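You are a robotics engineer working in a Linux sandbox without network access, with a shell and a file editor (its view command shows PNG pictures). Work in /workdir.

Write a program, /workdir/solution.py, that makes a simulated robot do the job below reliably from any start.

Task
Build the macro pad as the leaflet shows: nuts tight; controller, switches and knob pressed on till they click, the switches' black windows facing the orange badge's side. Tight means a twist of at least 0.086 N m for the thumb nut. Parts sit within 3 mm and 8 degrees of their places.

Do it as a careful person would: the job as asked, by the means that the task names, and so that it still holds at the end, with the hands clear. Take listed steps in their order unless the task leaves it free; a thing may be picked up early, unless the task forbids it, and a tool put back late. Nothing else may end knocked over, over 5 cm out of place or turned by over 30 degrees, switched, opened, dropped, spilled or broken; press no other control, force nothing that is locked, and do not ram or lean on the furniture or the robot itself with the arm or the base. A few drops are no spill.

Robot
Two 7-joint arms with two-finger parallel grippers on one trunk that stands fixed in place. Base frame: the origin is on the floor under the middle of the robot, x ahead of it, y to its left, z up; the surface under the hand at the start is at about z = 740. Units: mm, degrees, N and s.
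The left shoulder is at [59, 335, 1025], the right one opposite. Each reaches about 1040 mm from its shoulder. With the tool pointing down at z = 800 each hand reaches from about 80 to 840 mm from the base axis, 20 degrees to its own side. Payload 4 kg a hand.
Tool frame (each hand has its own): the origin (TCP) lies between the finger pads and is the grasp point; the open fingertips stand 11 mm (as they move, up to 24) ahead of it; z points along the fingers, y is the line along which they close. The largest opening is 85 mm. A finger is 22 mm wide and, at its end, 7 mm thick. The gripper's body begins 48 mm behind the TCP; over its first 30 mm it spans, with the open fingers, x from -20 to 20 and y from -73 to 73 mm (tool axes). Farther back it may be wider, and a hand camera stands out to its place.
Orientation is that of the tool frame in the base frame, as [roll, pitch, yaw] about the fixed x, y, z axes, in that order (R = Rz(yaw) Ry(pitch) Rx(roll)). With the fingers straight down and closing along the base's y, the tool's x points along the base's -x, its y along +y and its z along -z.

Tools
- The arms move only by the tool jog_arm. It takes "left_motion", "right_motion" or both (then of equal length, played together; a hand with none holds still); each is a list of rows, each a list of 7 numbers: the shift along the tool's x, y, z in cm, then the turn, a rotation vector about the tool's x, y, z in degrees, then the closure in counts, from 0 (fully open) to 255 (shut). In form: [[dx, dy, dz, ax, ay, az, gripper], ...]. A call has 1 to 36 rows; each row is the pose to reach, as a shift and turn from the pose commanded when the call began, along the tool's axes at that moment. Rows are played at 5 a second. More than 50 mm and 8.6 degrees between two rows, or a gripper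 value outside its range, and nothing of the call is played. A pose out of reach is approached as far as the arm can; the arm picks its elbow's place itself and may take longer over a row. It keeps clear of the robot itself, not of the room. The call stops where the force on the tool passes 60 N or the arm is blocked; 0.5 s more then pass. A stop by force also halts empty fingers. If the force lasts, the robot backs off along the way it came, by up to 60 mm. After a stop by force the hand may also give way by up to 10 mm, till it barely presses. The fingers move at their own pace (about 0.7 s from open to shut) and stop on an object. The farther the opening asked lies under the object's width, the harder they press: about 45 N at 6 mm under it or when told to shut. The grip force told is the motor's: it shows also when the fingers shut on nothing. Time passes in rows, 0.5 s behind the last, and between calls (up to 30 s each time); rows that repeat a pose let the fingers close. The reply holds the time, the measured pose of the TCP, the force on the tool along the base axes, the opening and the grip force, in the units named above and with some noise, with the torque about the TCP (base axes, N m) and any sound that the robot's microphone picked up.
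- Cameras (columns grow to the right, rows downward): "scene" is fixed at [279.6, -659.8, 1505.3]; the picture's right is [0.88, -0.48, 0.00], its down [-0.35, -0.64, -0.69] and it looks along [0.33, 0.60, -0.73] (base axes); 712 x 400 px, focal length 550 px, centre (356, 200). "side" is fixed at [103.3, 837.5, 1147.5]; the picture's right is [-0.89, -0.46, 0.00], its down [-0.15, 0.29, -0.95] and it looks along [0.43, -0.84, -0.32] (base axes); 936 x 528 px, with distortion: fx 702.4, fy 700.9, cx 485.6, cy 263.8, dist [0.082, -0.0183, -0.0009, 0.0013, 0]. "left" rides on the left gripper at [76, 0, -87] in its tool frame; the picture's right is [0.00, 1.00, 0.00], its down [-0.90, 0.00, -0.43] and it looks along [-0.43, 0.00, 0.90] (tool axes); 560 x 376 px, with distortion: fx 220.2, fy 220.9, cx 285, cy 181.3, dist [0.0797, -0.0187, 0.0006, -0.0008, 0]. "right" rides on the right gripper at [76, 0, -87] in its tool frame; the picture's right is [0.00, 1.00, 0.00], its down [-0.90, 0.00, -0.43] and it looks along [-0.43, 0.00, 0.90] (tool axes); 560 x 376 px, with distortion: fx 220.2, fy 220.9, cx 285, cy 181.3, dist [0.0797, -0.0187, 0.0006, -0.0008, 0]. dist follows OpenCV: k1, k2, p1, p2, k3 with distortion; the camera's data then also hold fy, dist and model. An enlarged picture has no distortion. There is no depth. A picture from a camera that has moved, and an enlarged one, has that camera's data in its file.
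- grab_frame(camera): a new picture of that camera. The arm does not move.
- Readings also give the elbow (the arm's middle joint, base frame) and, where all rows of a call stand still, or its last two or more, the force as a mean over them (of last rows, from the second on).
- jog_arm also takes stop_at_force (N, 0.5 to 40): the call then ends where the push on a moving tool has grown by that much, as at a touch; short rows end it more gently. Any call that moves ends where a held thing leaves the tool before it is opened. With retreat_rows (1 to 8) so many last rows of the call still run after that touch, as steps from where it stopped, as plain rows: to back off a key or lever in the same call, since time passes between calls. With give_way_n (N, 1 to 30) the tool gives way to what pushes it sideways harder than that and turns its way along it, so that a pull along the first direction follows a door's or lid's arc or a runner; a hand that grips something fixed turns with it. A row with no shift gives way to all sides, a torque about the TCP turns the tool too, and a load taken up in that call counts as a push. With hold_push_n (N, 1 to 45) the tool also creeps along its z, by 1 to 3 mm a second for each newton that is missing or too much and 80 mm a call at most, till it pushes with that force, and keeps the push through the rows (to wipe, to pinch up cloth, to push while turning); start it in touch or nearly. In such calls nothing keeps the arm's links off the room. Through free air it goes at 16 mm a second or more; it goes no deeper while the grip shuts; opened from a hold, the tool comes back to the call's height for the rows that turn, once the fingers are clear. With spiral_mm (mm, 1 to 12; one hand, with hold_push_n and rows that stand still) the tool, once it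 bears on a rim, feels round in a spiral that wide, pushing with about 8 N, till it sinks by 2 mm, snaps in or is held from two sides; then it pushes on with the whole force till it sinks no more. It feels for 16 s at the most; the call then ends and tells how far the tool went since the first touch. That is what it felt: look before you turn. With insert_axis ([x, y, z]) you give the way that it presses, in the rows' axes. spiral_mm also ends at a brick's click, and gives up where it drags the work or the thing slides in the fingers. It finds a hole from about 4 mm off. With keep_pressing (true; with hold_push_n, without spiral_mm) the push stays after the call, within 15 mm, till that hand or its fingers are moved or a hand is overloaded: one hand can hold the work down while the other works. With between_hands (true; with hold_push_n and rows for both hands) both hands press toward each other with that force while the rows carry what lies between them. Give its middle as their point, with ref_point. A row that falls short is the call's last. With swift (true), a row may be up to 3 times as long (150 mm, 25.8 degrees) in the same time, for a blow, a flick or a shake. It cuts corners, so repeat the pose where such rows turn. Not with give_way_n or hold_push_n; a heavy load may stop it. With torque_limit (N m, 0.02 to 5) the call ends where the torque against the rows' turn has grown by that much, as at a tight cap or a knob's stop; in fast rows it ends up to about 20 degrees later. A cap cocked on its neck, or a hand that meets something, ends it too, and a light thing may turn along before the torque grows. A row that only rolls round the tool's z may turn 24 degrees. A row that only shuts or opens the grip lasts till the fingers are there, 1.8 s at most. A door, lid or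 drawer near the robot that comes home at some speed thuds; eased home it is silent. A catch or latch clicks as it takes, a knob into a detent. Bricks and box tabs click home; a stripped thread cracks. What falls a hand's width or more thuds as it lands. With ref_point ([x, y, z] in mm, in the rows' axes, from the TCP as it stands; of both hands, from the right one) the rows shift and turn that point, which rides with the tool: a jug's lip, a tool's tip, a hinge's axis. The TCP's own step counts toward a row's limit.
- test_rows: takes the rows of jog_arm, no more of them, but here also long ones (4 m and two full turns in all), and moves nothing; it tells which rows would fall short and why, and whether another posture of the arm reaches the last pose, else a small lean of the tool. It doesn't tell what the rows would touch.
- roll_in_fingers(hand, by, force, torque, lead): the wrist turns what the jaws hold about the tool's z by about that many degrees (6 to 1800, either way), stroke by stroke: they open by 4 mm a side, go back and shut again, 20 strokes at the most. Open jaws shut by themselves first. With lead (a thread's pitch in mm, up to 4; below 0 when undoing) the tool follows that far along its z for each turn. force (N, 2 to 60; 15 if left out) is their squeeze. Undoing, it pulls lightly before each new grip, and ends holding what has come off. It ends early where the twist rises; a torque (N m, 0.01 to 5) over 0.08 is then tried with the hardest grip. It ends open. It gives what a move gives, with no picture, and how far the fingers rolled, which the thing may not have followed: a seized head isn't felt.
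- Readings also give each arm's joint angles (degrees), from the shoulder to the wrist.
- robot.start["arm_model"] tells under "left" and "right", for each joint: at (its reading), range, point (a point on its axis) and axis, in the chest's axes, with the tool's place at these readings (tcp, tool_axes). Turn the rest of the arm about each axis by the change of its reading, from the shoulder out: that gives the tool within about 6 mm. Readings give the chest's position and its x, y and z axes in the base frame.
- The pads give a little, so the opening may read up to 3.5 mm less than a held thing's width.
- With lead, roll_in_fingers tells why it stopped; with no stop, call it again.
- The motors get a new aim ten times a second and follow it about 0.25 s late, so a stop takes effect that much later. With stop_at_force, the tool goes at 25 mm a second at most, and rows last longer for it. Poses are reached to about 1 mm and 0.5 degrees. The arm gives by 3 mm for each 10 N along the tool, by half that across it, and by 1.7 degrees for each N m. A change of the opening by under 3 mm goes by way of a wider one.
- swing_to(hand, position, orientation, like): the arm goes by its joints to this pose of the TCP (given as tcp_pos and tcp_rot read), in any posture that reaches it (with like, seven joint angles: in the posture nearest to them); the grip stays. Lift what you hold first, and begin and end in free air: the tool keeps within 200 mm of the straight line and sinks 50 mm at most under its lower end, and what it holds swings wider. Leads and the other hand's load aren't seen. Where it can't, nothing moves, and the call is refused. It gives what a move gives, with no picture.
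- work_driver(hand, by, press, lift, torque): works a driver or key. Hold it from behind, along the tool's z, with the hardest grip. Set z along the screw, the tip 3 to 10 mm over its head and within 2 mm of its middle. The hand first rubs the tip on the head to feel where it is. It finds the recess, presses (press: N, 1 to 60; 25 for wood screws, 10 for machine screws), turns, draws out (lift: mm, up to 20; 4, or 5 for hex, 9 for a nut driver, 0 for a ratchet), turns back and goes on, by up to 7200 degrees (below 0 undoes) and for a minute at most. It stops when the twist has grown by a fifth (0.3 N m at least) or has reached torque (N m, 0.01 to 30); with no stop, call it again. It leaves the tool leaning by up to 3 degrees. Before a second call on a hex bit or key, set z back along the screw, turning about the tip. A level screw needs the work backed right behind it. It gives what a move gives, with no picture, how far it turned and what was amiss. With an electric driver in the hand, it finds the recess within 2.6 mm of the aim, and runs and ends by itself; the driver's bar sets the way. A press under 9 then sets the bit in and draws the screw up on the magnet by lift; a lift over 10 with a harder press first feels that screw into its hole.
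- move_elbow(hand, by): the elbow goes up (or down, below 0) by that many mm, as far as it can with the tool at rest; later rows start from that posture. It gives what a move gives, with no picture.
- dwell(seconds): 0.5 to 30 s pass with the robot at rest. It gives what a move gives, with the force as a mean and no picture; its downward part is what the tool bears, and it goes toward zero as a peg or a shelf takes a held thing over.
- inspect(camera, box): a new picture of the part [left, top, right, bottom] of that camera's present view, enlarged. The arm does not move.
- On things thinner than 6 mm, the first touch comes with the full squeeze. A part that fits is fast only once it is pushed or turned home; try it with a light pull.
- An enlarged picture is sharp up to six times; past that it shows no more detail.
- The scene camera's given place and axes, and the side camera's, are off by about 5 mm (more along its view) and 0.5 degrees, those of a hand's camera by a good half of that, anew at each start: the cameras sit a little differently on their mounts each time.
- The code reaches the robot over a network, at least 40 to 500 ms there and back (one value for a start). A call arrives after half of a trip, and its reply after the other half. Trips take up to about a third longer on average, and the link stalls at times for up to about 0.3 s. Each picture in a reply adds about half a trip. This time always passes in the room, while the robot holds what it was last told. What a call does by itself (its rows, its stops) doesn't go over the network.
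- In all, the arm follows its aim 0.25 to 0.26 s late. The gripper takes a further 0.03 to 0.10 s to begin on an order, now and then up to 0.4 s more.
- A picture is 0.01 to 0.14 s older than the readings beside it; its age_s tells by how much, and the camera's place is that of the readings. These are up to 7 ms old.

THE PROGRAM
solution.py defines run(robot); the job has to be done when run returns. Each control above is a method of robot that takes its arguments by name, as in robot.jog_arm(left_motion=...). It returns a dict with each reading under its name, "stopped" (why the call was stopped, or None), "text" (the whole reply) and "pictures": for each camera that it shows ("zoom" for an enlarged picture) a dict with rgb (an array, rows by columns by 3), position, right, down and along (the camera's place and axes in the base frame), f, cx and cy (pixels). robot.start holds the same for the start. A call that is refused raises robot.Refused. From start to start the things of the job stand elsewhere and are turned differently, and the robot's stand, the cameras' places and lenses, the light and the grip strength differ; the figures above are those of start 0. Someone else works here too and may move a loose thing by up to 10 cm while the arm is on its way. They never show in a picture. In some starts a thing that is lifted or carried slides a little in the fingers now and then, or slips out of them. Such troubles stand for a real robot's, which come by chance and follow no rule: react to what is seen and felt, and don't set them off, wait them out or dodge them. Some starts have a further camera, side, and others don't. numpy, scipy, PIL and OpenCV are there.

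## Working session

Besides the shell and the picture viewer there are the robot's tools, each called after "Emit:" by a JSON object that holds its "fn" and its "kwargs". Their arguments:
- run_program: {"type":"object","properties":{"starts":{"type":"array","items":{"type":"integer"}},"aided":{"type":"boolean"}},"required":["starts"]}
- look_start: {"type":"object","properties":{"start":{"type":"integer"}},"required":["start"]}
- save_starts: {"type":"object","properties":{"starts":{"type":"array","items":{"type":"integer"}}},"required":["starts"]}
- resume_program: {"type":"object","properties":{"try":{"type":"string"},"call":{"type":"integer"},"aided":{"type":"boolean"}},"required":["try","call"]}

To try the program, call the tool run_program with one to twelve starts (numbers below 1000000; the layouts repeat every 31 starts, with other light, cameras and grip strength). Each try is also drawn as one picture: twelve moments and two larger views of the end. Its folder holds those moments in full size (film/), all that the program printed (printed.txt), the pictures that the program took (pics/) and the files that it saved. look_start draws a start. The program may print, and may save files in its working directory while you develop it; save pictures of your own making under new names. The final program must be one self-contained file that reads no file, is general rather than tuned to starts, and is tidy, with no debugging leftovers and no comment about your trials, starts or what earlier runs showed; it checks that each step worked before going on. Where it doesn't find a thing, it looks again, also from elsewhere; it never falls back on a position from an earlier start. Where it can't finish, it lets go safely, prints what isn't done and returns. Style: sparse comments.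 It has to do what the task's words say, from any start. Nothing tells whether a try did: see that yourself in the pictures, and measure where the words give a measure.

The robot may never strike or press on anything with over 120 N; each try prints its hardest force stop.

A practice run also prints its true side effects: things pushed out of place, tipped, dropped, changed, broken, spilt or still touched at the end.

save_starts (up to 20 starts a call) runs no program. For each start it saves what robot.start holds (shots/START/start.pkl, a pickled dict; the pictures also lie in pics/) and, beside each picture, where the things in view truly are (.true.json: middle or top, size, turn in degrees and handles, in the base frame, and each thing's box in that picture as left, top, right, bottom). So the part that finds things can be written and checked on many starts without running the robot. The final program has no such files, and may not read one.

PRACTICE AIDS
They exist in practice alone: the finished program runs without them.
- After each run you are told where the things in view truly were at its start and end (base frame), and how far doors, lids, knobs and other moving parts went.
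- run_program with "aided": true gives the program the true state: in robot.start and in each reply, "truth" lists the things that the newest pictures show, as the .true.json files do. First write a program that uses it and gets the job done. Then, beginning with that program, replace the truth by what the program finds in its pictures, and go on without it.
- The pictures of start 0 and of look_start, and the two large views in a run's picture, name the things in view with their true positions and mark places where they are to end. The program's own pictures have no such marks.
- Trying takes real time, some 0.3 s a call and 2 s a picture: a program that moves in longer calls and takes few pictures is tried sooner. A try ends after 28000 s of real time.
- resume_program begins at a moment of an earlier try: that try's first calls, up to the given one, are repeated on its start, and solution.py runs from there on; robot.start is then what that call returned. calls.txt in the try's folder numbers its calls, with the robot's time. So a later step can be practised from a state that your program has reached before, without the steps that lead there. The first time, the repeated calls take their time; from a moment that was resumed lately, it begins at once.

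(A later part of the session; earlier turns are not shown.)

```bash
cd /workdir; cat src/b_fit.py src/c_parts.py
```

```text
# ---------------------------------------------------------------- shapes, and fitting them to pictures

AIR, PAINT, DARK, BRIGHT, HIDDEN, PIT, FACE = range(7)
BY_COLOUR, BY_LIGHT, BY_ANY = range(3)
HUES = {"yellow": (24, 6), "lemon": (26, 4.5), "brass": (22, 7), "green": (66, 11), "red": (-2, 7),
        "orange": (11, 5), "board": (72, 10), "blue": (109, 6)}


def paint_map(view, colour):
    """How surely each pixel shows that colour, from 0 to 1."""
    if colour not in view.cache:
        rgb = blur(view.rgb.astype(np.float32), 0.6)
        hue = cv2.cvtColor(rgb, cv2.COLOR_RGB2HSV)[..., 0] / 2
        top = rgb.max(2)
        vivid = (top - rgb.min(2)) / (top + 12)
        middle, width = HUES[colour]
        least = 0.36 if colour == "blue" else 0.22
        paint = np.clip((vivid - least) / 0.16, 0, 1) * np.clip(2 - np.abs(wrap(hue - middle, 180)) / width, 0, 1)
        view.cache[colour] = (np.maximum(paint, glare_map(view)) if colour == "brass" else paint).astype(np.float32)
    return view.cache[colour]


def pixels_per_mm(view):
    return view.f[0] / max(view.pos[2] - 750, 90)


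def ground_map(view):
    """The light of the surface round each pixel, without the small things on it."""
    if "ground" not in view.cache:
        light = light_map(view)
        scale = 0.5 / pixels_per_mm(view)
        small = cv2.resize(np.clip(light * 45, 0, 255).astype(np.uint8), None, fx=scale, fy=scale, interpolation=cv2.INTER_AREA)
        view.cache["ground"] = cv2.resize(cv2.medianBlur(small, 23).astype(np.float32) / 45, light.shape[::-1])
    return view.cache["ground"]


def glare_map(view):
    """Small things that shine so brightly that they have lost their colour."""
    light = light_map(view)
    side = 2 * int(10 * pixels_per_mm(view)) + 1
    wide = cv2.morphologyEx(light, cv2.MORPH_OPEN, np.ones((side, side), np.uint8))
    return np.clip((light - np.maximum(wide, ground_map(view)) - 0.13) / 0.12, 0, 1) * np.clip((view.rgb[..., 0] - 205.0) / 25, 0, 1)


def light_map(view):
    if "light" not in view.cache:
        view.cache["light"] = np.log(blur(view.rgb.astype(np.float32).mean(2), 0.6) + 12)
    return view.cache["light"]


def layers(view, colour):
    key = ("layers", colour)
    if key not in view.cache:
        paint = paint_map(view, colour) if colour else np.zeros_like(light_map(view))
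        view.cache[key] = np.dstack([paint, light_map(view), np.sqrt(view.rgb.astype(np.float32).max(2))])
    return view.cache[key]


def box(x, y, z):
    x, y = ((-a, a) if np.isscalar(a) else a for a in (x, y))
    return np.array([[a, b, c] for a in x for b in y for c in z], float)


def tapered(*levels, cut=0.0):
    """Rectangles (half x, half y, z) above one another, with their corners cut."""
    return np.array([[sx * (x - a), sy * (y - cut + a), z] for x, y, z in levels
                     for sx in (-1, 1) for sy in (-1, 1) for a in {0.0, cut}])


def drum(*levels, at=(0, 0), sides=24):
    t = np.arange(sides) * 2 * np.pi / sides
    return np.array([[at[0] + r * math.cos(a), at[1] + r * math.sin(a), z] for r, z in levels for a in t])


def dot(radius, z, shade):
    return drum((radius, z - 0.01), (radius, z + 0.01), sides=24 if radius > 4 else 12), shade


class Solid:
    """A convex body."""

    def __init__(self, corners, shade):
        self.corners, self.shade = corners, shade
        hull = ConvexHull(corners)
        self.planes, face = np.unique(hull.equations.round(4) + 0.0, axis=0, return_inverse=True)
        face = face.ravel()
        self.edges = [(corners[np.delete(hull.simplices[i], k)], face[i], face[j])
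                      for i, around in enumerate(hull.neighbors) for k, j in enumerate(around) if i < j and face[i] != face[j]]

    def entry(self, eye, rays):
        """Where rays from the eye enter, in lengths of the ray; inf for a miss."""
        slope = rays @ self.planes[:, :3].T
        t = -(self.planes[:, :3] @ eye + self.planes[:, 3]) / np.where(np.abs(slope) < 1e-9, 1e-9, slope)
        enter, leave = np.where(slope < 0, t, 0).max(1), np.where(slope >= 0, t, np.inf).min(1)
        return np.where(enter < leave, enter, np.inf)


class Shape:
    """A small part, made of convex bodies; folds is how many turns about its z look nearly alike."""

    def __init__(self, name, colour, folds, *solids):
        self.name, self.colour, self.folds = name, colour, folds
        self.solids = [Solid(*s) for s in solids]
        self.corners = np.vstack([s.corners for s in self.solids])
        self.middle = (self.corners.min(0) + self.corners.max(0)) / 2
        self.radius = float(np.linalg.norm(self.corners - self.middle, axis=1).max())
        marks = []
        for solid in self.solids:
            for (a, b), i, j in solid.edges:
                n = int(round(norm(b - a) / 1.3))
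                marks += [[a + (b - a) * (k + 0.5) / n, unit(b - a), solid.planes[i, :3], solid.planes[j, :3]] for k in range(n)]
        self.marks = np.array(marks)

    def cast(self, eye, points):
        t = np.array([s.entry(eye, points - eye) for s in self.solids])
        return np.where(np.isinf(t.min(0)), AIR, np.array([s.shade for s in self.solids])[t.argmin(0)]), t.min(0)

    def outline(self, eye):
        """Visible edge points, the way across each toward its weaker side, and what tells the sides apart."""
        at, along, n1, n2 = self.marks.transpose(1, 0, 2)
        sight = unit(at - eye)
        keep = (((sight * n1).sum(1) < 0) | ((sight * n2).sum(1) < 0)) & (np.abs((sight * along).sum(1)) < 0.93)
        at, across = at[keep], unit(np.cross(sight[keep], along[keep]))
        shade, t = self.cast(eye, np.vstack([at - 0.04 * across, at + 0.04 * across, at - 0.45 * across, at + 0.45 * across]))
        (a, b, far_a, far_b), t = shade.reshape(4, -1), t.reshape(4, -1)
        keep = (a != b) & (a == far_a) & (b == far_b) & (a != HIDDEN) & (b != HIDDEN) & (np.abs(t[:2].min(0) - 1) * norm(eye) < 0.5)
        rank = np.array([1, 3, 0, 2, 0, 0, 3])
        across = across * np.where(rank[a] > rank[b], 1, -1)[:, None]
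        painted = np.where((a == PIT) | (b == PIT), 0, (rank[a] == 3).astype(int) + (rank[b] == 3))
        return at[keep], across[keep], np.array([BY_LIGHT, BY_COLOUR, BY_ANY])[painted[keep]]


class Sheet:
    """A plate: its top face's outline, cut-outs and prints."""

    def __init__(self, name, colour, seat, thick, cue, windows=(), holes=(), prints=(), tips=(), bevel=0.0):
        self.name, self.colour, self.seat, self.thick = name, colour, seat, thick
        self.middle, self.radius = vec(0, 0, thick), 96.0
        self.hollow = max([(w / 2, h / 2) for x, y, w, h in windows if w > 50], default=(0, 0))
        self.corners = box(92, 28, (0, thick))
        self.solids = [Solid(self.corners, HIDDEN)]
        marks = [(*p, thick, *n, cue, 1) for p, n in self.frame(0, 0, 86, 22, 6 - bevel, 3.0)]
        for x, y, w, h in windows:
            marks += [(*p, thick, *-n, cue, 1) for p, n in self.frame(x, y, w / 2 - 1, h / 2 - 1, 1, 3.0)]
        for x, y in holes:
            marks += [(*p, thick, *-n, BY_LIGHT if prints else cue, 1) for p, n in self.ring(x, y, 2.4)]
        for x, y, r in prints:
            marks += [(*p, thick, *n, BY_LIGHT, 0) for p, n in self.ring(x, y, r)]
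        for x, y, z, r in tips:
            marks += [(*p, z, *n, BY_LIGHT, 0) for p, n in self.ring(x, y, r)]
        self.marks = np.array(marks)

    @staticmethod
    def ring(x, y, r):
        return [(vec(x, y) + r * n, n) for n in drum((1, 0), sides=16)[:, :2]]

    @staticmethod
    def frame(x, y, a, b, r, step):
        marks = []
        for n, half, out in ((vec(1, 0), b, a), (vec(-1, 0), b, a), (vec(0, 1), a, b), (vec(0, -1), a, b)):
            marks += [(vec(x, y) + n * (out + r) + n[::-1] * s, n) for s in np.linspace(-half, half, int(2 * half / step) + 1)]
        return marks

    def outline(self, eye):
        at, out = self.marks[:, :3], np.c_[self.marks[:, 3:5], np.zeros(len(self.marks))]
        sight = unit(at - eye)
        wall = -(sight * out).sum(1) * self.thick * self.marks[:, 6]
        keep = (wall < 0.12) & (sight[:, 2] < -0.3)
        across = unit(np.cross(sight, np.cross(EZ, out)))
        across *= np.sign((across * out).sum(1))[:, None]
        return at[keep], across[keep], self.marks[keep, 5].astype(int)


def finger_solids(opening):
    tip, gap = tip_ahead(opening), opening / 2 - 0.8
    return [Solid(corners * vec(1, s, 1), HIDDEN) for s in (-1, 1)
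            for corners in (box(12, (gap, gap + 9), (-22, tip + 1)), box(19, (gap - 3, gap + 32), (-60, tip - 36)))
            ] + [Solid(box(21, 60, (-90, -44)), HIDDEN)]


def unblocked(view, points, blockers=()):
    free = view.margin(view.project(points)) > 4
    if view.tool is not None:
        if "fingers" not in view.cache:
            view.cache["fingers"] = finger_solids(view.opening)
        blockers = [*blockers, (view.tool, view.cache["fingers"])]
    for pose, solids in blockers:
        back = pose.inv()
        eye = back(view.pos)
        rays = back(points) - eye
        for solid in solids:
            free &= solid.entry(eye, rays) > 1
    return free


def edge_gaps(shape, pose, view, reach, blockers=()):
    """For each visible edge point: how far off the picture shows the edge, and how clearly."""
    at, across, cue = shape.outline(pose.inv()(view.pos))
    at, across = pose(at), across @ pose.R.T
    keep = unblocked(view, at, blockers)
    at, across, cue = at[keep], across[keep], cue[keep]
    if not len(at):
        return at, across, np.zeros(0), np.zeros(0)
    pixel = norm(pose(shape.middle) - view.pos) / view.f[0]
    step = max(0.5 * pixel, reach / 14)
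    span = max(1, int(round(1.3 * pixel / step)))
    n = int(math.ceil(max(reach, 1.5 * pixel) / step)) + span + 1
    s = np.arange(-n, n + 1) * step
    profile = view.sample(at[:, None] + across[:, None] * s[:, None], layers(view, shape.colour))[0]
    drop = profile[:, :-2 * span] - profile[:, 2 * span:]
    s = s[span:-span]
    cue = cue[:, None]
    shift = np.abs(drop[..., 2])
    clear = np.where(cue == BY_COLOUR, drop[..., 0] / 0.35, np.where(cue == BY_LIGHT, drop[..., 1], np.abs(drop[..., 1])) / 0.16)
    clear = np.maximum(clear, 0)
    sharp = np.where(cue == BY_COLOUR, np.minimum(clear, 1) * (0.5 + shift + 0.3 * clear), np.sqrt(clear * (shift + 0.02)))
    best = (sharp / (sharp + 2.0) * np.exp(-0.5 * (s / (1.2 * s[-1])) ** 2))[:, 1:-1].argmax(1) + 1
    rows = np.arange(len(at))
    low, mid, high = (sharp[rows, best + k] for k in (-1, 0, 1))
    gap = s[best] + step * np.clip(0.5 * (high - low) / np.maximum(2 * mid - low - high, 1e-6), -1, 1)
    return at, across, gap, np.minimum(clear[rows, best], 1)


def refine(shape, pose, views, reaches=(2.0, 1.2, 0.7, 0.5, 0.4), prior=None, blockers=()):
    """Fits the pose to the pictures. The prior is a pose and its doubts: three in mm, three in degrees, in its own axes."""
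    score = 0.0
    for reach in reaches:
        found = [edge_gaps(shape, pose, view, reach, blockers) for view in views]
        at, across, gap, clear = (np.concatenate(part) for part in zip(*found))
        if len(at) < 10:
            return pose, 0.0
        pixel = np.concatenate([np.full(len(f[0]), norm(pose.p - v.pos) / v.f[0]) for f, v in zip(found, views)])
        pivot = pose(shape.middle)
        J = np.c_[across, np.cross(at - pivot, across) * math.pi / 180]
        H0, g0 = np.diag(1 / vec(4, 4, 4, 15, 15, 15) ** 2), np.zeros(6)
        if prior is not None:
            A = np.kron(np.eye(2), prior[0].R.T) / np.asarray(prior[1], float)[:, None]
            H0 = H0 + A.T @ A
            g0 = A.T @ A @ np.r_[prior[0](shape.middle) - pivot, rotvec(prior[0].R @ pose.R.T)]
        x = np.zeros(6)
        for scale in (reach, reach / 2, reach / 4, reach / 4):
            w = clear / (1 + ((gap - J @ x) / np.maximum(scale, 0.6 * pixel)) ** 2) ** 2 / (0.25 + pixel) ** 2
            x = np.linalg.solve(J.T @ (J * w[:, None]) + H0, J.T @ (w * gap) + g0)
        R = turn(x[3:]) @ pose.R
        pose = Pose(pivot + x[:3] - R @ shape.middle, R)
        score = float(np.mean(clear * np.exp(-0.5 * ((gap - J @ x) / (0.12 + 0.7 * pixel)) ** 2)))
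    return pose, score


class Patch:
    """The surroundings of a point as one camera sees them, for comparing with drawn shapes."""

    def __init__(self, view, point, colour, half, step, blockers=()):
        self.view, self.point, self.step = view, point, step
        self.n = int(half / step)
        self.sight = unit(point - view.pos)
        u = unit(np.cross(view.axes[1], self.sight))
        self.axes = np.array([u, np.cross(self.sight, u)])
        s = np.arange(-self.n, self.n + 1) * step
        self.grid = point + s[None, :, None] * self.axes[0] + s[:, None, None] * self.axes[1]
        seen = view.sample(self.grid, layers(view, colour))[0]
        self.free = unblocked(view, self.grid.reshape(-1, 3), blockers).reshape(self.grid.shape[:2])
        self.paint, light = seen[..., 0], seen[..., 1]
        rim = np.hypot(*np.meshgrid(s, s)) > 0.75 * half
        around = light[rim & self.free & (self.paint < 0.3)]
        ground = np.percentile(around, 35) if len(around) else light.max()
        self.dark = np.clip((ground - light - 0.12) / np.clip(0.45 * (ground - 3.5), 0.18, 0.5), 0, 1) * (1 - self.paint)
        self.bright = np.clip((light - ground + 0.1) / 0.3, 0, 1)
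        pit = np.clip((cv2.morphologyEx(light, cv2.MORPH_CLOSE, disc(int(3.6 / step))) - light - 0.1) / 0.25, 0, 1)
        self.gain = {PAINT: 2 * self.paint - 1, FACE: 2 * self.paint - 1, PIT: 7 * pit - 2,
                     DARK: 1.5 * self.dark - 0.8 - 0.7 * self.paint, BRIGHT: 2 * self.bright - 0.7}
        self.gain = {k: (g * self.free).astype(np.float32) for k, g in self.gain.items()}

    def draw(self, shape, pose, n):
        image = np.zeros((2 * n + 1, 2 * n + 1), np.uint8)
        eye = pose.inv()(self.view.pos)
        distance = norm(self.point - self.view.pos)
        order = sorted(shape.solids, key=lambda s: -abs(s.corners[:, 2].mean() - eye[2]))
        for solid in order:
            d = pose(solid.corners) - self.view.pos
            uv = d @ self.axes.T * (distance / (d @ self.sight))[:, None] / self.step + n
            cv2.fillConvexPoly(image, cv2.convexHull((uv * 16).astype(np.int32)), solid.shade, shift=4)
        return image

    def fit(self, shape, R):
        """How well the shape, turned by R, fits with its middle at each place of the patch."""
        n = min(int(shape.radius / self.step), self.n - 1)
        image = self.draw(shape, Pose(self.point - R @ shape.middle, R), n)
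        fit = sum(cv2.matchTemplate(self.gain[k], (image == k).astype(np.float32), cv2.TM_CCORR) for k in self.gain if (image == k).any())
        return fit * self.step ** 2

    def best(self, shape, R):
        fit = self.fit(shape, R)
        row, col = np.unravel_index(fit.argmax(), fit.shape)
        return float(fit[row, col]), self.point + (vec(col, row) - len(fit) // 2) * self.step @ self.axes

    def best_of(self, shape, R, points):
        fit, d = self.fit(shape, R), points - self.view.pos
        uv = d @ self.axes.T * (norm(self.point - self.view.pos) / (d @ self.sight))[:, None] / self.step + len(fit) // 2
        fit = cv2.remap(cv2.dilate(fit, disc(1)), *uv.T[..., None].astype(np.float32), cv2.INTER_LINEAR, borderValue=-200).ravel()
        return float(fit.max()), points[fit.argmax()]


def agreement(shape, pose, view, blockers=()):
    """From 1, where the picture shows the shape's colours and no more of them, down to 0."""
    patch = Patch(view, pose(shape.middle), shape.colour, shape.radius + 5, 0.4, blockers)
    back = pose.inv()
    shade = shape.cast(back(view.pos), back(patch.grid.reshape(-1, 3)))[0].reshape(patch.free.shape)
    inside = np.isin(shade, (PAINT, DARK, BRIGHT, FACE)) & patch.free
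    halo = grow(shade != AIR, 4) & ~grow(shade != AIR, 1) & patch.free
    right = np.choose(shade, [0, patch.paint, np.maximum(patch.dark, 0.4 - patch.paint), patch.bright, 0, 0, patch.paint])
    return float((right[inside].sum() - patch.paint[halo].sum()) / max(inside.sum(), 100))


def attitudes(shape, upright):
    """Orientations to try, about 15 degrees apart."""
    tilts = (15, 30, 50, 72, 90, 110, 125, 140, 160, 180) if shape.folds > 1 else (25, 90, 180)
    for tilt in (0,) if upright else tilts:
        flat = tilt in (0, 180)
        for heading in (0,) if flat else range(0, 360, 15 if shape.folds > 1 else 30):
            for spin in range(0, 360 // shape.folds, 12 if flat else 45):
                yield rz(heading) @ turn([tilt, 0, 0]) @ rz(spin)


def variants(shape, pose):
    """Poses that look much alike."""
    if shape.folds == 4:
        turns = [rz(90 * k) for k in range(4)]
    else:
        turns = [np.eye(3), turn([180, 0, 0]) if shape.folds > 4 else rz(180)]
    return [pose @ Pose(shape.middle - R @ shape.middle, R) for R in turns]


def merit(shape, pose, views, blockers=()):
    edges = []
    for view in views:
        _, _, gap, clear = edge_gaps(shape, pose, view, 0.5, blockers)
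        edges += list(clear * np.exp(-0.5 * (gap / 0.3) ** 2))
    sharp = 0.5 + (sum(edges) - 0.5 * len(edges)) / (0.6 * len(edges) + 30 * len(views))
    return 0.5 * sharp + 0.5 * float(np.mean([agreement(shape, pose, view, blockers) for view in views]))


def recognise(shape, point, views, table, upright):
    """The pose of such a part near the point, from a view from above and a slanted one, and its merit."""
    above, aslant = (Patch(view, point, shape.colour, shape.radius + more, 0.6) for view, more in zip(views, (8, 20)))
    tried = []
    for R in attitudes(shape, upright):
        first, middle = above.best(shape, R)
        heights = table + ((shape.middle - shape.corners) @ R[2]).max() + np.arange(-1.5, 36, 0.7)
        ray = middle - views[0].pos
        second, middle = aslant.best_of(shape, R, views[0].pos + ray * ((heights - views[0].pos[2]) / ray[2])[:, None])
        tried.append((first + second, Pose(middle - R @ shape.middle, R)))
    starts = []
    for _, pose in sorted(tried, key=lambda t: -t[0]):
        if len(starts) < 5 and all(angle(pose.R[:, 2], other.R[:, 2]) > 22 for other in starts):
            starts.append(pose)

    def polish(poses, reaches):
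        poses = [refine(shape, pose, views, reaches, (pose, (9, 9, 9, 0.5, 0.5, 30)) if upright else None)[0] for pose in poses]
        sunk = [max(table - 1.5 - pose(shape.corners)[:, 2].min(), 0) for pose in poses]
        return sorted(((merit(shape, pose, views) - 0.03 * depth, pose) for pose, depth in zip(poses, sunk)), key=lambda t: -t[0])

    rough = polish(starts, (2.0, 1.5, 1.0, 0.6))
    score, pose = polish([alike for _, pose in rough[:2] for alike in variants(shape, pose) if not upright or alike.tilt < 90], (1.5, 1.0, 0.6, 0.4))[0]
    return pose, score


def identify(shapes, point, views, table):
    """Ranks the shapes by how well each explains the thing at the point: (merit, shape, pose)."""
    best = {}
    for upright in (True, False):
        for shape in shapes:
            pose, score = recognise(shape, point, views, table, upright)
            score += 0.04 * upright
            if shape not in best or score > best[shape][0]:
                best[shape] = score, shape, pose
            if score > (0.905 if upright else 0.8):
                return sorted(best.values(), key=lambda t: -t[0])
    return sorted(best.values(), key=lambda t: -t[0])


# ---------------------------------------------------------------- the kit, in the frame of the steel base

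STUDS = [(-82, 19), (-82, -19), (82, 15), (82, -15)]
STUD_TOP = 28.0
PITCH = 19.05
KEYS = [((col - 2) * PITCH, row * PITCH / 2) for row in (1, -1) for col in range(5)]
GREEN_KEYS = [KEYS[5], KEYS[4]]
CONTROLLER_WINDOW = (-61, 6.8, 21.4, 36.4)
SHAFT_WINDOW = (61, 0, 14.6, 14.6)
DECK = 21.6

BASE = Sheet("steel base", None, 0.0, 10.0, BY_ANY, tips=[(x, y, STUD_TOP, 1.08) for x, y in STUDS], bevel=0.3)
PLATES = [
    Sheet("bottom frame", "orange", 10.0, 5.0, BY_COLOUR, [(0, 0, 142, 40)], STUDS),
    Sheet("circuit board", "board", 15.0, 1.6, BY_COLOUR, (), STUDS, [(x, y, 4.2) for x, y in STUDS]),
    Sheet("spacer frame", None, 16.6, 3.5, BY_LIGHT, [(0, 0, 96, 39), CONTROLLER_WINDOW, SHAFT_WINDOW], STUDS),
    Sheet("switch plate", "blue", 20.1, 1.5, BY_COLOUR, [(x, y, 14.4, 14.4) for x, y in KEYS] + [CONTROLLER_WINDOW, SHAFT_WINDOW], STUDS),
]


def switch_shape(colour):
    """The origin is under the flange; the window is on the -y side."""
    return Shape(
        f"{colour} switch", colour, 4,
        (box(7.8, 7.8, (0, 0.8)), DARK),
        (tapered((7.3, 7.3, 0.8), (5.8, 4.9, 6.2), cut=0.6), PAINT),
        (tapered((6.95, 6.95, 0), (6.95, 6.95, -2.1), (6.1, 6.1, -5.2), cut=0.3), DARK),
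        (drum((1.95, -5.2), (1.95, -7.0), (1.2, -8.25), sides=8), DARK),
        (box(2.9, (-6.5, -5.0), (1.8, 5.2)), DARK),
        (tapered((2.0, 2.0, 6.2), (2.0, 2.0, 9.8), cut=1.35), PAINT))


YELLOW, GREEN = switch_shape("yellow"), switch_shape("green")
NUT = Shape("thumb nut", "brass", 360, (drum((7.9, 3.0), (7.9, 10.5)), PAINT), (drum((4.8, 0), (4.8, 3.0)), PAINT),
            dot(7.9, 10.5, FACE), dot(2.15, 10.53, PIT), dot(4.8, 0, FACE), dot(2.15, -0.03, PIT))
KNOB = Shape("knob", "red", 360, (drum((8.8, 0), (8.8, 15.3), (8.55, 16.0)), PAINT), dot(3.1, 0, PIT))
CONTROLLER = Shape(
    "controller", None, 1,
    (box(9, 16.5, (6.2, 7.8)), DARK),
    *[(box((s * 6.35, s * 8.9), (-16.1, 14.3), (3.9, 6.2)), DARK) for s in (-1, 1)],
    *[(box((s * 7.2, s * 8.05), (-15.2, 13.6), (0, 3.9)), HIDDEN) for s in (-1, 1)],
    (box(4.45, (10, 17.4), (7.8, 11)), HIDDEN),
    *[(box(half, span, (7.8, 7.84)), BRIGHT) for half, span in ((2.4, (1.6, 6.4)), (2.8, (-6.3, 0.8)), (4.8, (-9.1, -6.8)), (4, (-11.6, -9.1)))])
```

```bash
cd /workdir; cat src/d_chart.py src/e_hands.py src/f_job.py
```

```text
# ---------------------------------------------------------------- what lies where

TABLE_TINT = vec(0.955, 1.012, 1.033)


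def white_gains(views):
    tint = np.median([np.median(view.rgb.reshape(-1, 3), 0) for view in views], 0)
    return np.clip(TABLE_TINT / (tint / tint.mean()), 0.85, 1.18)


def components(mask):
    n, label, stats, middles = cv2.connectedComponentsWithStats(mask.astype(np.uint8), connectivity=4)
    return label, [(k, stats[k], middles[k]) for k in range(1, n)]


class Sighting:
    """A small thing in a picture, with the odds of its being each kind of part."""

    def __init__(self, point, odds, quality):
        self.point, self.odds, self.quality = point, odds, quality


def ramp(value, low, high):
    return float(np.clip((value - low) / (high - low), 0, 1))


def bore_contrast(view, point):
    """How much the surroundings of the point look like an even bright ring round a dark hole."""
    grid = level_grid(point, point[2], 0.6, 45)
    light, paint = view.sample(grid, light_map(view))[0], view.sample(grid, paint_map(view, "brass"))[0]
    r = np.linalg.norm(level_grid((0, 0), 0, 0.6, 25), axis=2)
    hole, ring = ((mask / mask.sum()).astype(np.float32) for mask in (r < 1.4, (r > 3.4) & (r < 6.6)))
    mean = cv2.filter2D(light, -1, ring)
    spread = np.sqrt(np.maximum(cv2.filter2D(light * light, -1, ring) - mean * mean, 0))
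    contrast = (mean - cv2.filter2D(light, -1, hole)) / (spread + 0.04) * cv2.filter2D(paint, -1, ring)
    return float(contrast[12:-12, 12:-12].max())


def spot_things(view, table):
    scale = pixels_per_mm(view)
    light = light_map(view)
    masks = {colour: paint_map(view, colour) > 0.5 for colour in ("brass", "green", "red")}
    masks["yellow"] = masks["brass"] & (paint_map(view, "lemon") > 0.5)
    masks["dark"] = np.minimum(ground_map(view), np.median(light) + 0.1) - light > 0.6
    r = np.linalg.norm(level_grid((0, 0), 0, 0.8, 55), axis=2)
    found = []
    for colour in ("brass", "green", "red", "dark"):
        gap, thin = (int(mm * scale + 0.5) for mm in ((5.0, 4.5) if colour == "dark" else (1.0, 2.3)))
        label, parts = components(grow(shrink(grow(masks[colour], gap), gap + thin), thin))
        for k, (left, top, wide, high, count), middle in parts:
            point = view.on_level(middle, table + 10)
            pixel = (point - view.pos) @ view.axes[2] / view.f[0]
            if not 30 < count * pixel ** 2 < 1100 or max(wide, high) * pixel > 52 or view.margin(np.array([[left, top], [left + wide, top + high]])).min() < 3:
                continue
            if not unblocked(view, point + drum((7, 0), sides=6)).all():
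                continue
            seen = {name: view.sample(level_grid(point, point[2], 0.8, 55), mask.astype(np.uint8))[0] for name, mask in masks.items()}
            area = {name: mask[r < 13].sum() * 0.64 for name, mask in seen.items()}
            alone = {name: 1 - 0.9 * ramp(mask[(r > 16) & (r < 21)].mean(), 0.03, 0.3) for name, mask in seen.items()}
            short, long = sorted(np.multiply(cv2.minAreaRect(np.argwhere(label == k))[1], pixel))
            odds = {}
            if colour == "brass":
                odds[NUT] = (0.15 * ramp(area["brass"], 60, 140) + 0.85 * ramp(bore_contrast(view, point), 2.5, 6)) * alone["brass"]
            if colour == "red":
                odds[KNOB] = ramp(area["red"], 30, 220) * alone["red"]
            if colour == "dark":
                odds[CONTROLLER] = 0.1 + 0.9 * ramp(long, 22, 30) * ramp(short, 11, 15) * (1 - ramp(area["yellow"] + area["green"], 40, 90))
            for shape in (YELLOW, GREEN):
                fill = 0.75 * ramp(area[shape.colour], 5, 130) + 0.25 * ramp(area["dark"], 20, 160) * (colour == "dark" or area[shape.colour] > 5)
                odds[shape] = fill * alone[shape.colour] * (1 - 0.8 * max(odds.get(NUT, 0), odds.get(CONTROLLER, 0)))
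            slant = norm((point - view.pos)[:2]) / (view.pos[2] - table)
            twin = next((s for s in found if norm(point - s.point) < 11), None)
            if twin:
                twin.odds = {**odds, **twin.odds}
            else:
                found.append(Sighting(point, odds, min(view.margin(middle) * pixel, 22) / 20 - slant))
    return found


class Chart:
    """The table from above, pieced together from the hand cameras' pictures."""
    STEP = 2.0
    LAYERS = ("edge", "paper", "orange", "board", "blue")

    def __init__(self, table, views):
        self.table = table
        self.grid = level_grid((600, 0), table + 8, self.STEP, 401, 621)
        self.quality = np.full(self.grid.shape[:2], -np.inf)
        self.layer = {name: np.zeros(self.grid.shape[:2], np.float32) for name in self.LAYERS}
        self.views, self.sightings = list(views), []
        for view in views:
            self.paste(view, 0)
        self.cards = self.find_cards()
        self.find_bare()
        for seen in sorted((s for view in views for s in spot_things(view, table)), key=lambda s: -s.quality):
            if self.card_height(seen.point) <= 0 and all(norm(seen.point - s.point) > 15 for s in self.sightings):
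                self.sightings.append(seen)

    def cell(self, points):
        index = np.round((np.asarray(points)[..., :2] - self.grid[0, 0, :2]) / self.STEP).astype(int)
        return tuple(np.moveaxis(np.clip(index, 0, vec(*self.quality.shape).astype(int) - 1), -1, 0))

    def paste(self, view, bonus):
        scale = pixels_per_mm(view)
        rgb = np.log(blur(view.rgb.astype(np.float32), 0.8 * scale) + 12)
        edge = np.hypot(cv2.Sobel(rgb, -1, 1, 0), cv2.Sobel(rgb, -1, 0, 1)).max(2) * scale / 8
        warm = rgb[..., 0] - rgb[..., 2] - math.log(TABLE_TINT[0] / TABLE_TINT[2])
        paper = (warm > 0.045) & (rgb.max(2) - rgb.min(2) < 0.2) & (rgb.mean(2) > np.median(rgb) - 0.25)
        maps = [cv2.dilate(edge, disc(int(0.7 * scale + 0.5))), paper.astype(np.float32)] + [paint_map(view, c) for c in self.LAYERS[2:]]
        away = self.grid - view.pos
        uv = view.project(self.grid)
        inside = view.margin(uv)
        quality = bonus + np.minimum(inside, 30) / 100 - np.hypot(away[..., 0], away[..., 1]) / -away[..., 2]
        better = (inside > 4) & (away @ view.axes[2] > 0) & (quality > self.quality)
        better[better] = unblocked(view, self.grid[better])
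        self.quality[better] = quality[better]
        for name, image in zip(self.LAYERS, maps):
            self.layer[name][better] = image[tuple(np.round(uv[better]).astype(int).T[::-1])]

    def add(self, view):
        """Takes in a newer picture."""
        self.views.append(view)
        self.paste(view, 3 * len(self.views))
        self.find_bare()

        def shown(point):
            return view.margin(view.project(point)) > 12 * pixels_per_mm(view) and unblocked(view, point[None] + drum((10, 0), sides=6)).all()

        self.sightings = [s for s in self.sightings if not shown(s.point)]
        self.sightings += [s for s in spot_things(view, self.table) if self.card_height(s.point) <= 0
                           and (shown(s.point) or all(norm(s.point - other.point) > 15 for other in self.sightings))]

    def find_bare(self):
        label, parts = components((self.layer["edge"] < 0.02) & np.isfinite(self.quality))
        bare = label == max(parts, key=lambda part: part[1][4])[0]
        specks, parts = components(~bare)
        bare |= np.isin(specks, [k for k, stats, _ in parts if stats[4] < 25])
        self.room = cv2.distanceTransform((bare & (self.card_height(self.grid) <= 0)).astype(np.uint8), cv2.DIST_L2, 5) * self.STEP

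    def find_cards(self):
        """For each y, the x at which a card that leans away from the robot stands on the table."""
        label, parts = components(shrink(grow(self.layer["paper"] > 0.5, 1), 1))
        front = np.full(label.shape[1], 2000.0)
        for k, (left, top, wide, high, count), _ in parts:
            if self.grid[top + high - 1, 0, 0] > 900 and count > 600:
                edge = self.grid[(label == k).argmax(0)[left:left + wide], 0, 0]
                front[left:left + wide] = np.minimum(front[left:left + wide], np.maximum(edge, np.percentile(edge, 30) - 15) + 2)
        return front

    def card_height(self, points, margin=0):
        front = cv2.erode(self.cards[None], np.ones((1, 1 + margin), np.uint8))[0]
        return (np.asarray(points)[..., 0] + margin - front[self.cell(points)[1]]) * 1.9

    def forget(self, point, radius=11):
        self.sightings = [s for s in self.sightings if norm((s.point - point)[:2]) > radius]

    def sheet_guesses(self, sheet, count):
        """Places and turns at which the chart looks most like this plate."""
        if sheet is BASE:
            picture = np.clip(self.layer["edge"] / 0.05, 0, 1)
        else:
            picture = self.layer[sheet.colour or "paper"]
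        x, y, _ = np.moveaxis(level_grid((0, 0), 0, self.STEP, 107), -1, 0)
        best, best_yaw = np.full(picture.shape, -1.0, np.float32), np.zeros(picture.shape)
        for yaw in range(0, 180, 4):
            c, s = math.cos(math.radians(yaw)), math.sin(math.radians(yaw))
            u, v = np.abs(c * x + s * y), np.abs(c * y - s * x)
            out = np.maximum(u - 92, v - 28)
            if sheet is BASE:
                plus, minus = np.abs(out - 1) < 3, ((out < -6) & (u < 72)) | ((out > 9) & (out < 13))
            else:
                window = (u < sheet.hollow[0] - 3) & (v < sheet.hollow[1] - 3)
                plus, minus = (out < 0) & ~window, window | ((out > 3) & (out < 9))
            fit = cv2.filter2D(picture, -1, (plus / plus.sum() - minus / minus.sum()).astype(np.float32), borderType=cv2.BORDER_CONSTANT)
            best_yaw[fit > best] = yaw
            best = np.maximum(best, fit)
        best[self.card_height(self.grid) > 0] = -1
        guesses = []
        while len(guesses) < count and best.max() > 0.15:
            at = np.unravel_index(best.argmax(), best.shape)
            guesses.append((float(best[at]), Pose(self.grid[at], rz(best_yaw[at]))))
            best[np.linalg.norm(self.grid - self.grid[at], axis=2) < 30] = -1
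        return guesses

    def find_sheet(self, sheet, besides=()):
        """The plate's pose as far as the chart's pictures tell it, or None."""
        found = []
        for likeness, guess in self.sheet_guesses(sheet, 6 if sheet is BASE else 3):
            if any(norm((guess.p - other.p)[:2]) < 25 for other in besides):
                continue
            cells = self.cell(guess(box(70, 15, (0,))))
            age = np.floor((self.quality[cells].min() + 2) / 3)
            views = [view for k, view in enumerate(self.views) if (k + 1 >= age or age <= 0)
                     and (view.margin(view.project(guess(box(70, 15, (0,))))) > 0).sum() >= 2]
            guess = guess.at_height(self.table + (0 if sheet is BASE else 8))
            doubt = (9, 9, 2, 1, 1, 9) if sheet is BASE else (9, 9, 6, 4, 4, 9)
            for start in (guess, flipped(guess)) if views else ():
                pose, score = refine(sheet, start, views, (8, 5, 3, 2, 1.5), (start, doubt))
                found.append((score + likeness, score, pose))
        best = max(found, key=lambda f: f[0], default=None)
        note(sheet.name, "chart", [(round(f[0] - f[1], 2), round(f[1], 2)) for f in found])
        return best[2] if best and best[0] > 0.5 else None


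# ---------------------------------------------------------------- moving about the table

def gripper_points(opening):
    """Points on the outside of the hand, in the tool's frame; the first twelve are on the fingertips."""
    tip, gap = tip_ahead(opening), opening / 2
    fingers = [(x, s * y, tip - back) for back, ys in ((0, (gap, gap + 7)), (12, (gap + 8,)), (26, (gap + 10,)))
               for y in ys for x in (-11, 0, 11) for s in (-1, 1)]
    return np.vstack([fingers, box(19, gap + 31, (tip - 42, -55)), box(37, 37, (-85,)), box((70, 99), 15, (-85,)),
                      box((-58, -40), 30, (-85, -130)), box((60, 85), 45, (-145, -175)), drum((55, -190), (65, -300), sides=8)])


class Hands:
    """Both arms over the table: only one is out at a time."""

    def __init__(self, robot):
        self.link = Link(robot)
        self.arms = [Arm(self.link, "left"), Arm(self.link, "right")]
        self.table = 740.0
        self.out = set(self.arms)
        self.chart = None

    def park(self, arm):
        self.go(arm, Pose(arm.shoulder + vec(300, 110 * arm.side, 0), tool_down(20 * arm.side)).at_height(self.table + 190))
        self.out.discard(arm)

    def use(self, arm):
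        for other in self.out - {arm}:
            self.park(other)
        self.out = {arm}

    def clear_of_cards(self, pose, opening=85.0):
        points = pose(gripper_points(opening))
        return self.chart is None or bool((self.chart.card_height(points, 8) < points[:, 2] - self.table).all())

    def allows(self, arm, pose, opening=85.0, spare=0.0):
        return arm.reaches(pose, spare) and arm.reaches(self.over(pose)) and self.clear_of_cards(pose, opening)

    def over(self, pose):
        return pose.at_height(max(pose.p[2], self.table + 88))

    def effort(self, arm, pose, start=None):
        """About how many seconds the way there takes."""
        start = start or arm.aim
        return max(norm(pose.p - start.p) / 45, abs(arm.twist(pose) - arm.twist(start)) / 8) / 5

    def go(self, arm, goal, grip=None, rest=0):
        """Goes up, across and down; round the cards where they are in the way."""
        way = [goal]
        if norm((goal.p - arm.aim.p)[:2]) > 8 or norm(rotvec(goal.R @ arm.aim.R.T)) > 10:
            begin, end = self.over(arm.aim), self.over(goal)
            way = [begin, end, goal]
            if not all(self.clear_of_cards(q, arm.grip) for q in arm.path(begin, end)[:-1]):
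                way[1:1] = [q.moved(EX * min(0, 640 - q.p[0])) for q in (begin, end)]
            way = [q for q, before in zip(way, [arm.aim] + way) if norm(q.p - before.p) > 0.5 or norm(q.R - before.R) > 0.01] or [goal]
        arm.move(*way, grip=grip, rest=rest)

    def travel(self, arm, goal, grip=None, rest=0):
        self.use(arm)
        self.go(arm, goal, grip, rest)

    def viewpoint(self, arm, point, yaws=None, slant=0.0, depth=70.0):
        """A pose from which the camera sees the point at about that angle off the vertical, and what it costs."""
        options = []
        for yaw in yaws if yaws is not None else [split_tool(arm.aim.R)[0] + 20 * k for k in range(18)]:
            for lean in (0, 10, 20, 32):
                for x in (76, 50, 25, 0, -25):
                    R = tool_down(yaw, lean)
                    pose = Pose(point - R @ vec(x, 0, depth + lean), R)
                    seen = lean + math.degrees(math.atan2(CAM_AT[0] - x, depth + lean - CAM_AT[2]))
                    if arm.reaches(pose, 3):
                        options.append((abs(seen - slant) / 6 + self.effort(arm, pose) + lean / 20, pose))
        for cost, pose in sorted(options, key=lambda option: option[0]):
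            if self.allows(arm, pose):
                return pose, cost
        return None, math.inf

    def peek(self, arm, point, zoom, grip=85.0, **how):
        pose = self.viewpoint(arm, point, **how)[0]
        if pose is None:
            raise Setback(f"the {arm.name} camera cannot get a view of {point.round()}")
        self.travel(arm, pose, grip, rest=2)
        return arm.look(point, zoom)

    def handiest(self, *points):
        """The arm that gets to these points most easily."""
        def strain(arm):
            far = max(norm((point - arm.shoulder)[:2]) for point in points)
            return max(far, 640) - 25 * (self.out == {arm}) - 0.05 * arm.side * points[0][1]
        return min(self.arms, key=strain)

    def survey(self):
        """Both hands sweep the table with their cameras."""
        for arm in self.arms:
            if arm.aim.p[2] < self.table + 150 or arm.side * arm.aim.p[1] < 100:
                self.park(arm)
        self.out = set(self.arms)
        rows, views = ((400, 0), (590, 0), (715, 18)), []
        for (x, lean), ys in [(row, (340, -110)) for row in rows] + [(row, (110, -340)) for row in rows[::-1]]:
            goals = [Pose((x, y, self.table + 210), tool_down(0, lean)) for y in ys]
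            paths = [arm.path(arm.aim, goal) for arm, goal in zip(self.arms, goals)]
            n = max(map(len, paths)) + 2
            reply = self.link.do("jog_arm", **{f"{arm.name}_motion": arm.rows((path + path[-1:] * n)[:n], [85] * n)
                                               for arm, path in zip(self.arms, paths)})
            for arm, goal in zip(self.arms, goals):
                arm.aim, arm.grip = goal, 85.0
                if reply["stopped"] or "short by" in reply["text"]:
                    arm.resync()
                views.append(arm.look(None, 1.77))
        for arm in self.arms if self.chart is None else ():
            arm.white = white_gains([view for view in views if view.hand == arm.name])
            for view in views:
                if view.hand == arm.name:
                    view.balance(arm.white)
        self.chart = Chart(self.table, views)

    def bare_spot(self, near, room, arms, avoid=()):
        """The bare spot nearest to a point that has that much room round it, or else the roomiest."""
        grid = self.chart.grid[::3, ::3]
        cost = np.linalg.norm((grid - near)[..., :2], axis=-1) + 40 * np.maximum(room - self.chart.room[::3, ::3], 0)
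        cost += 40 * np.maximum(410 - grid[..., 0], 0)
        for arm in arms:
            cost += 40 * np.maximum(np.linalg.norm((grid - arm.shoulder)[..., :2], axis=-1) - 640, 0)
        for point in avoid:
            cost += 40 * np.maximum(room - np.linalg.norm((grid - point)[..., :2], axis=-1), 0)
        return vec(*grid[np.unravel_index(cost.argmin(), cost.shape)][:2], self.table)

    def calibrate(self, arm, spot):
        """Touches the table at a bare spot, then works out how the camera sits from the table's grain."""
        ahead = bearing(spot - arm.shoulder)
        self.travel(arm, Pose(spot + EZ * 36, tool_down(ahead + arm.side * 10)), grip=0)
        if not arm.feel(arm.aim.raised(-24), 3) or abs(arm.pose.p[2] - tip_ahead(0) - self.table) > 6:
            raise Setback("the table is not where it should be")
        self.table = arm.pose.p[2] - tip_ahead(0)
        spot = vec(*spot[:2], self.table)
        arm.move(arm.aim.raised(50))
        views = []
        for yaw, lean, at in [(10, 0, (0, 0, 70)), (10, 0, (85, 35, 70)), (10, 18, (10, 0, 85)),
                              (100, 0, (30, -35, 70)), (190, 0, (0, 0, 70)), (190, 0, (80, 0, 120))]:
            R = tool_down(ahead + arm.side * yaw, lean)
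            arm.move(Pose(spot - R @ at, R), grip=85, rest=2)
            views.append(arm.look(spot, 2))
        mount = solve_mount(views, spot, self.table)
        note("table", self.table, "mount", mount)
        if mount is None:
            raise Setback("the table's grain did not show the camera's place")
        arm.mount = mount


# ---------------------------------------------------------------- the job

class Job(Hands):
    def __init__(self, robot):
        super().__init__(robot)
        self.pad = None

    def measure_sheet(self, arm, sheet, guess, doubt, both_ways=True):
        ends = sorted((guess((x, 0, sheet.thick)) for x in (-52, 52)), key=lambda p: norm(p - arm.aim.p))
        views = [self.peek(arm, end, 2.6, depth=72) for end in ends]
        reaches = (6, 4, 2.5, 1.5, 0.8, 0.5) if doubt[0] > 3 else (2, 1.2, 0.7, 0.5)
        pose, score = refine(sheet, guess, views, reaches, (guess, doubt))
        if both_ways:
            other, rival = refine(sheet, flipped(pose), views, (1.2, 0.7, 0.5), (flipped(guess), doubt))
            note("flip", score, rival)
            if rival > score:
                pose, score = other, rival
        note(sheet.name, pose, score)
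        return pose, score

    def grip_sheet(self, arm, sheet, pose, way):
        tip = tip_ahead(55)
        tool = pose @ Pose((0, 0, tip - 1.8), tool_down(way))
        floor = self.table + tip - 0.3
        self.travel(arm, tool.raised(22), grip=65)
        arm.settle(tool, 1.0, 2)
        if arm.feel(tool.at_height(max(tool.p[2], floor)), 5, 4):
            raise Setback(f"the fingers met something beside the {sheet.name}")
        arm.set_grip(44, 3)
        show(arm, 'gripped')
        if not 51 < arm.opening < 58:
            raise Setback(f"the fingers did not get the {sheet.name}")
        return arm.pose.inv() @ pose

    def check_held(self, arm, shape, held, doubt, zoom):
        guess = arm.pose @ held
        view = arm.look(guess(shape.middle) if zoom > 2 else arm.pose((35, 0, 18)), zoom)
        pose, score = refine(shape, guess, [view], (3, 2, 1.2, 0.7, 0.5), (guess, doubt))
        note("held", guess.inv() @ pose, score)
        return arm.pose.inv() @ pose, score, view

    def align(self, arm, goal, within=0.4, arm_length=82.0, tries=5):
        for _ in range(tries):
            now = arm.pose
            off, spin = (goal.p - now.p) * vec(1, 1, 0), rotvec(goal.R @ now.R.T)
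            note("align", off, spin)
            if norm(off) + abs(spin[2]) * arm_length / 57.3 <= within:
                return
            arm.play([Pose(arm.aim.p + 0.7 * off, turn(0.7 * spin) @ arm.aim.R)] * 2)

    def lay_plate(self, arm, sheet, guess):
        pose, score = self.measure_sheet(arm, sheet, guess, (9, 9, 3, 5, 5, 9))
        seat = self.pad.raised(sheet.seat)
        options = []
        for way in (0, 180):
            pick, place = (p @ Pose((0, 0, 18), tool_down(way)) for p in (pose, seat))
            if all(self.allows(arm, q) for q in (pick, place, self.over(pick), self.over(place))):
                options.append((self.effort(arm, pick) + self.effort(arm, place, pick), way))
        held = self.grip_sheet(arm, sheet, pose, min(options)[1])
        arm.move(arm.aim.raised(12), step=6)
        high = self.pad.raised(STUD_TOP + 4)
        self.travel(arm, high @ held.inv(), rest=2)
        held, score, view = self.check_held(arm, sheet, held, (4, 1, 2, 1, 3, 1.5), 1.5)
        self.align(arm, high @ held.inv(), 0.5)
        depth = (arm.pose @ held).p[2] - seat.p[2] - 2.5
        met = arm.feel(arm.aim.raised(-depth), 4, 2.5)
        show(arm, 'lowered')
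        note("met", met, self.pad.inv() @ arm.pose @ held)
        arm.set_grip(64, 3)
        show(arm, 'opened')
        arm.move(arm.aim.raised(40))
        pose, score = self.measure_sheet(arm, sheet, seat, (2, 2, 3, 3, 3, 2), False)
        note("result", seat.inv() @ pose)
```

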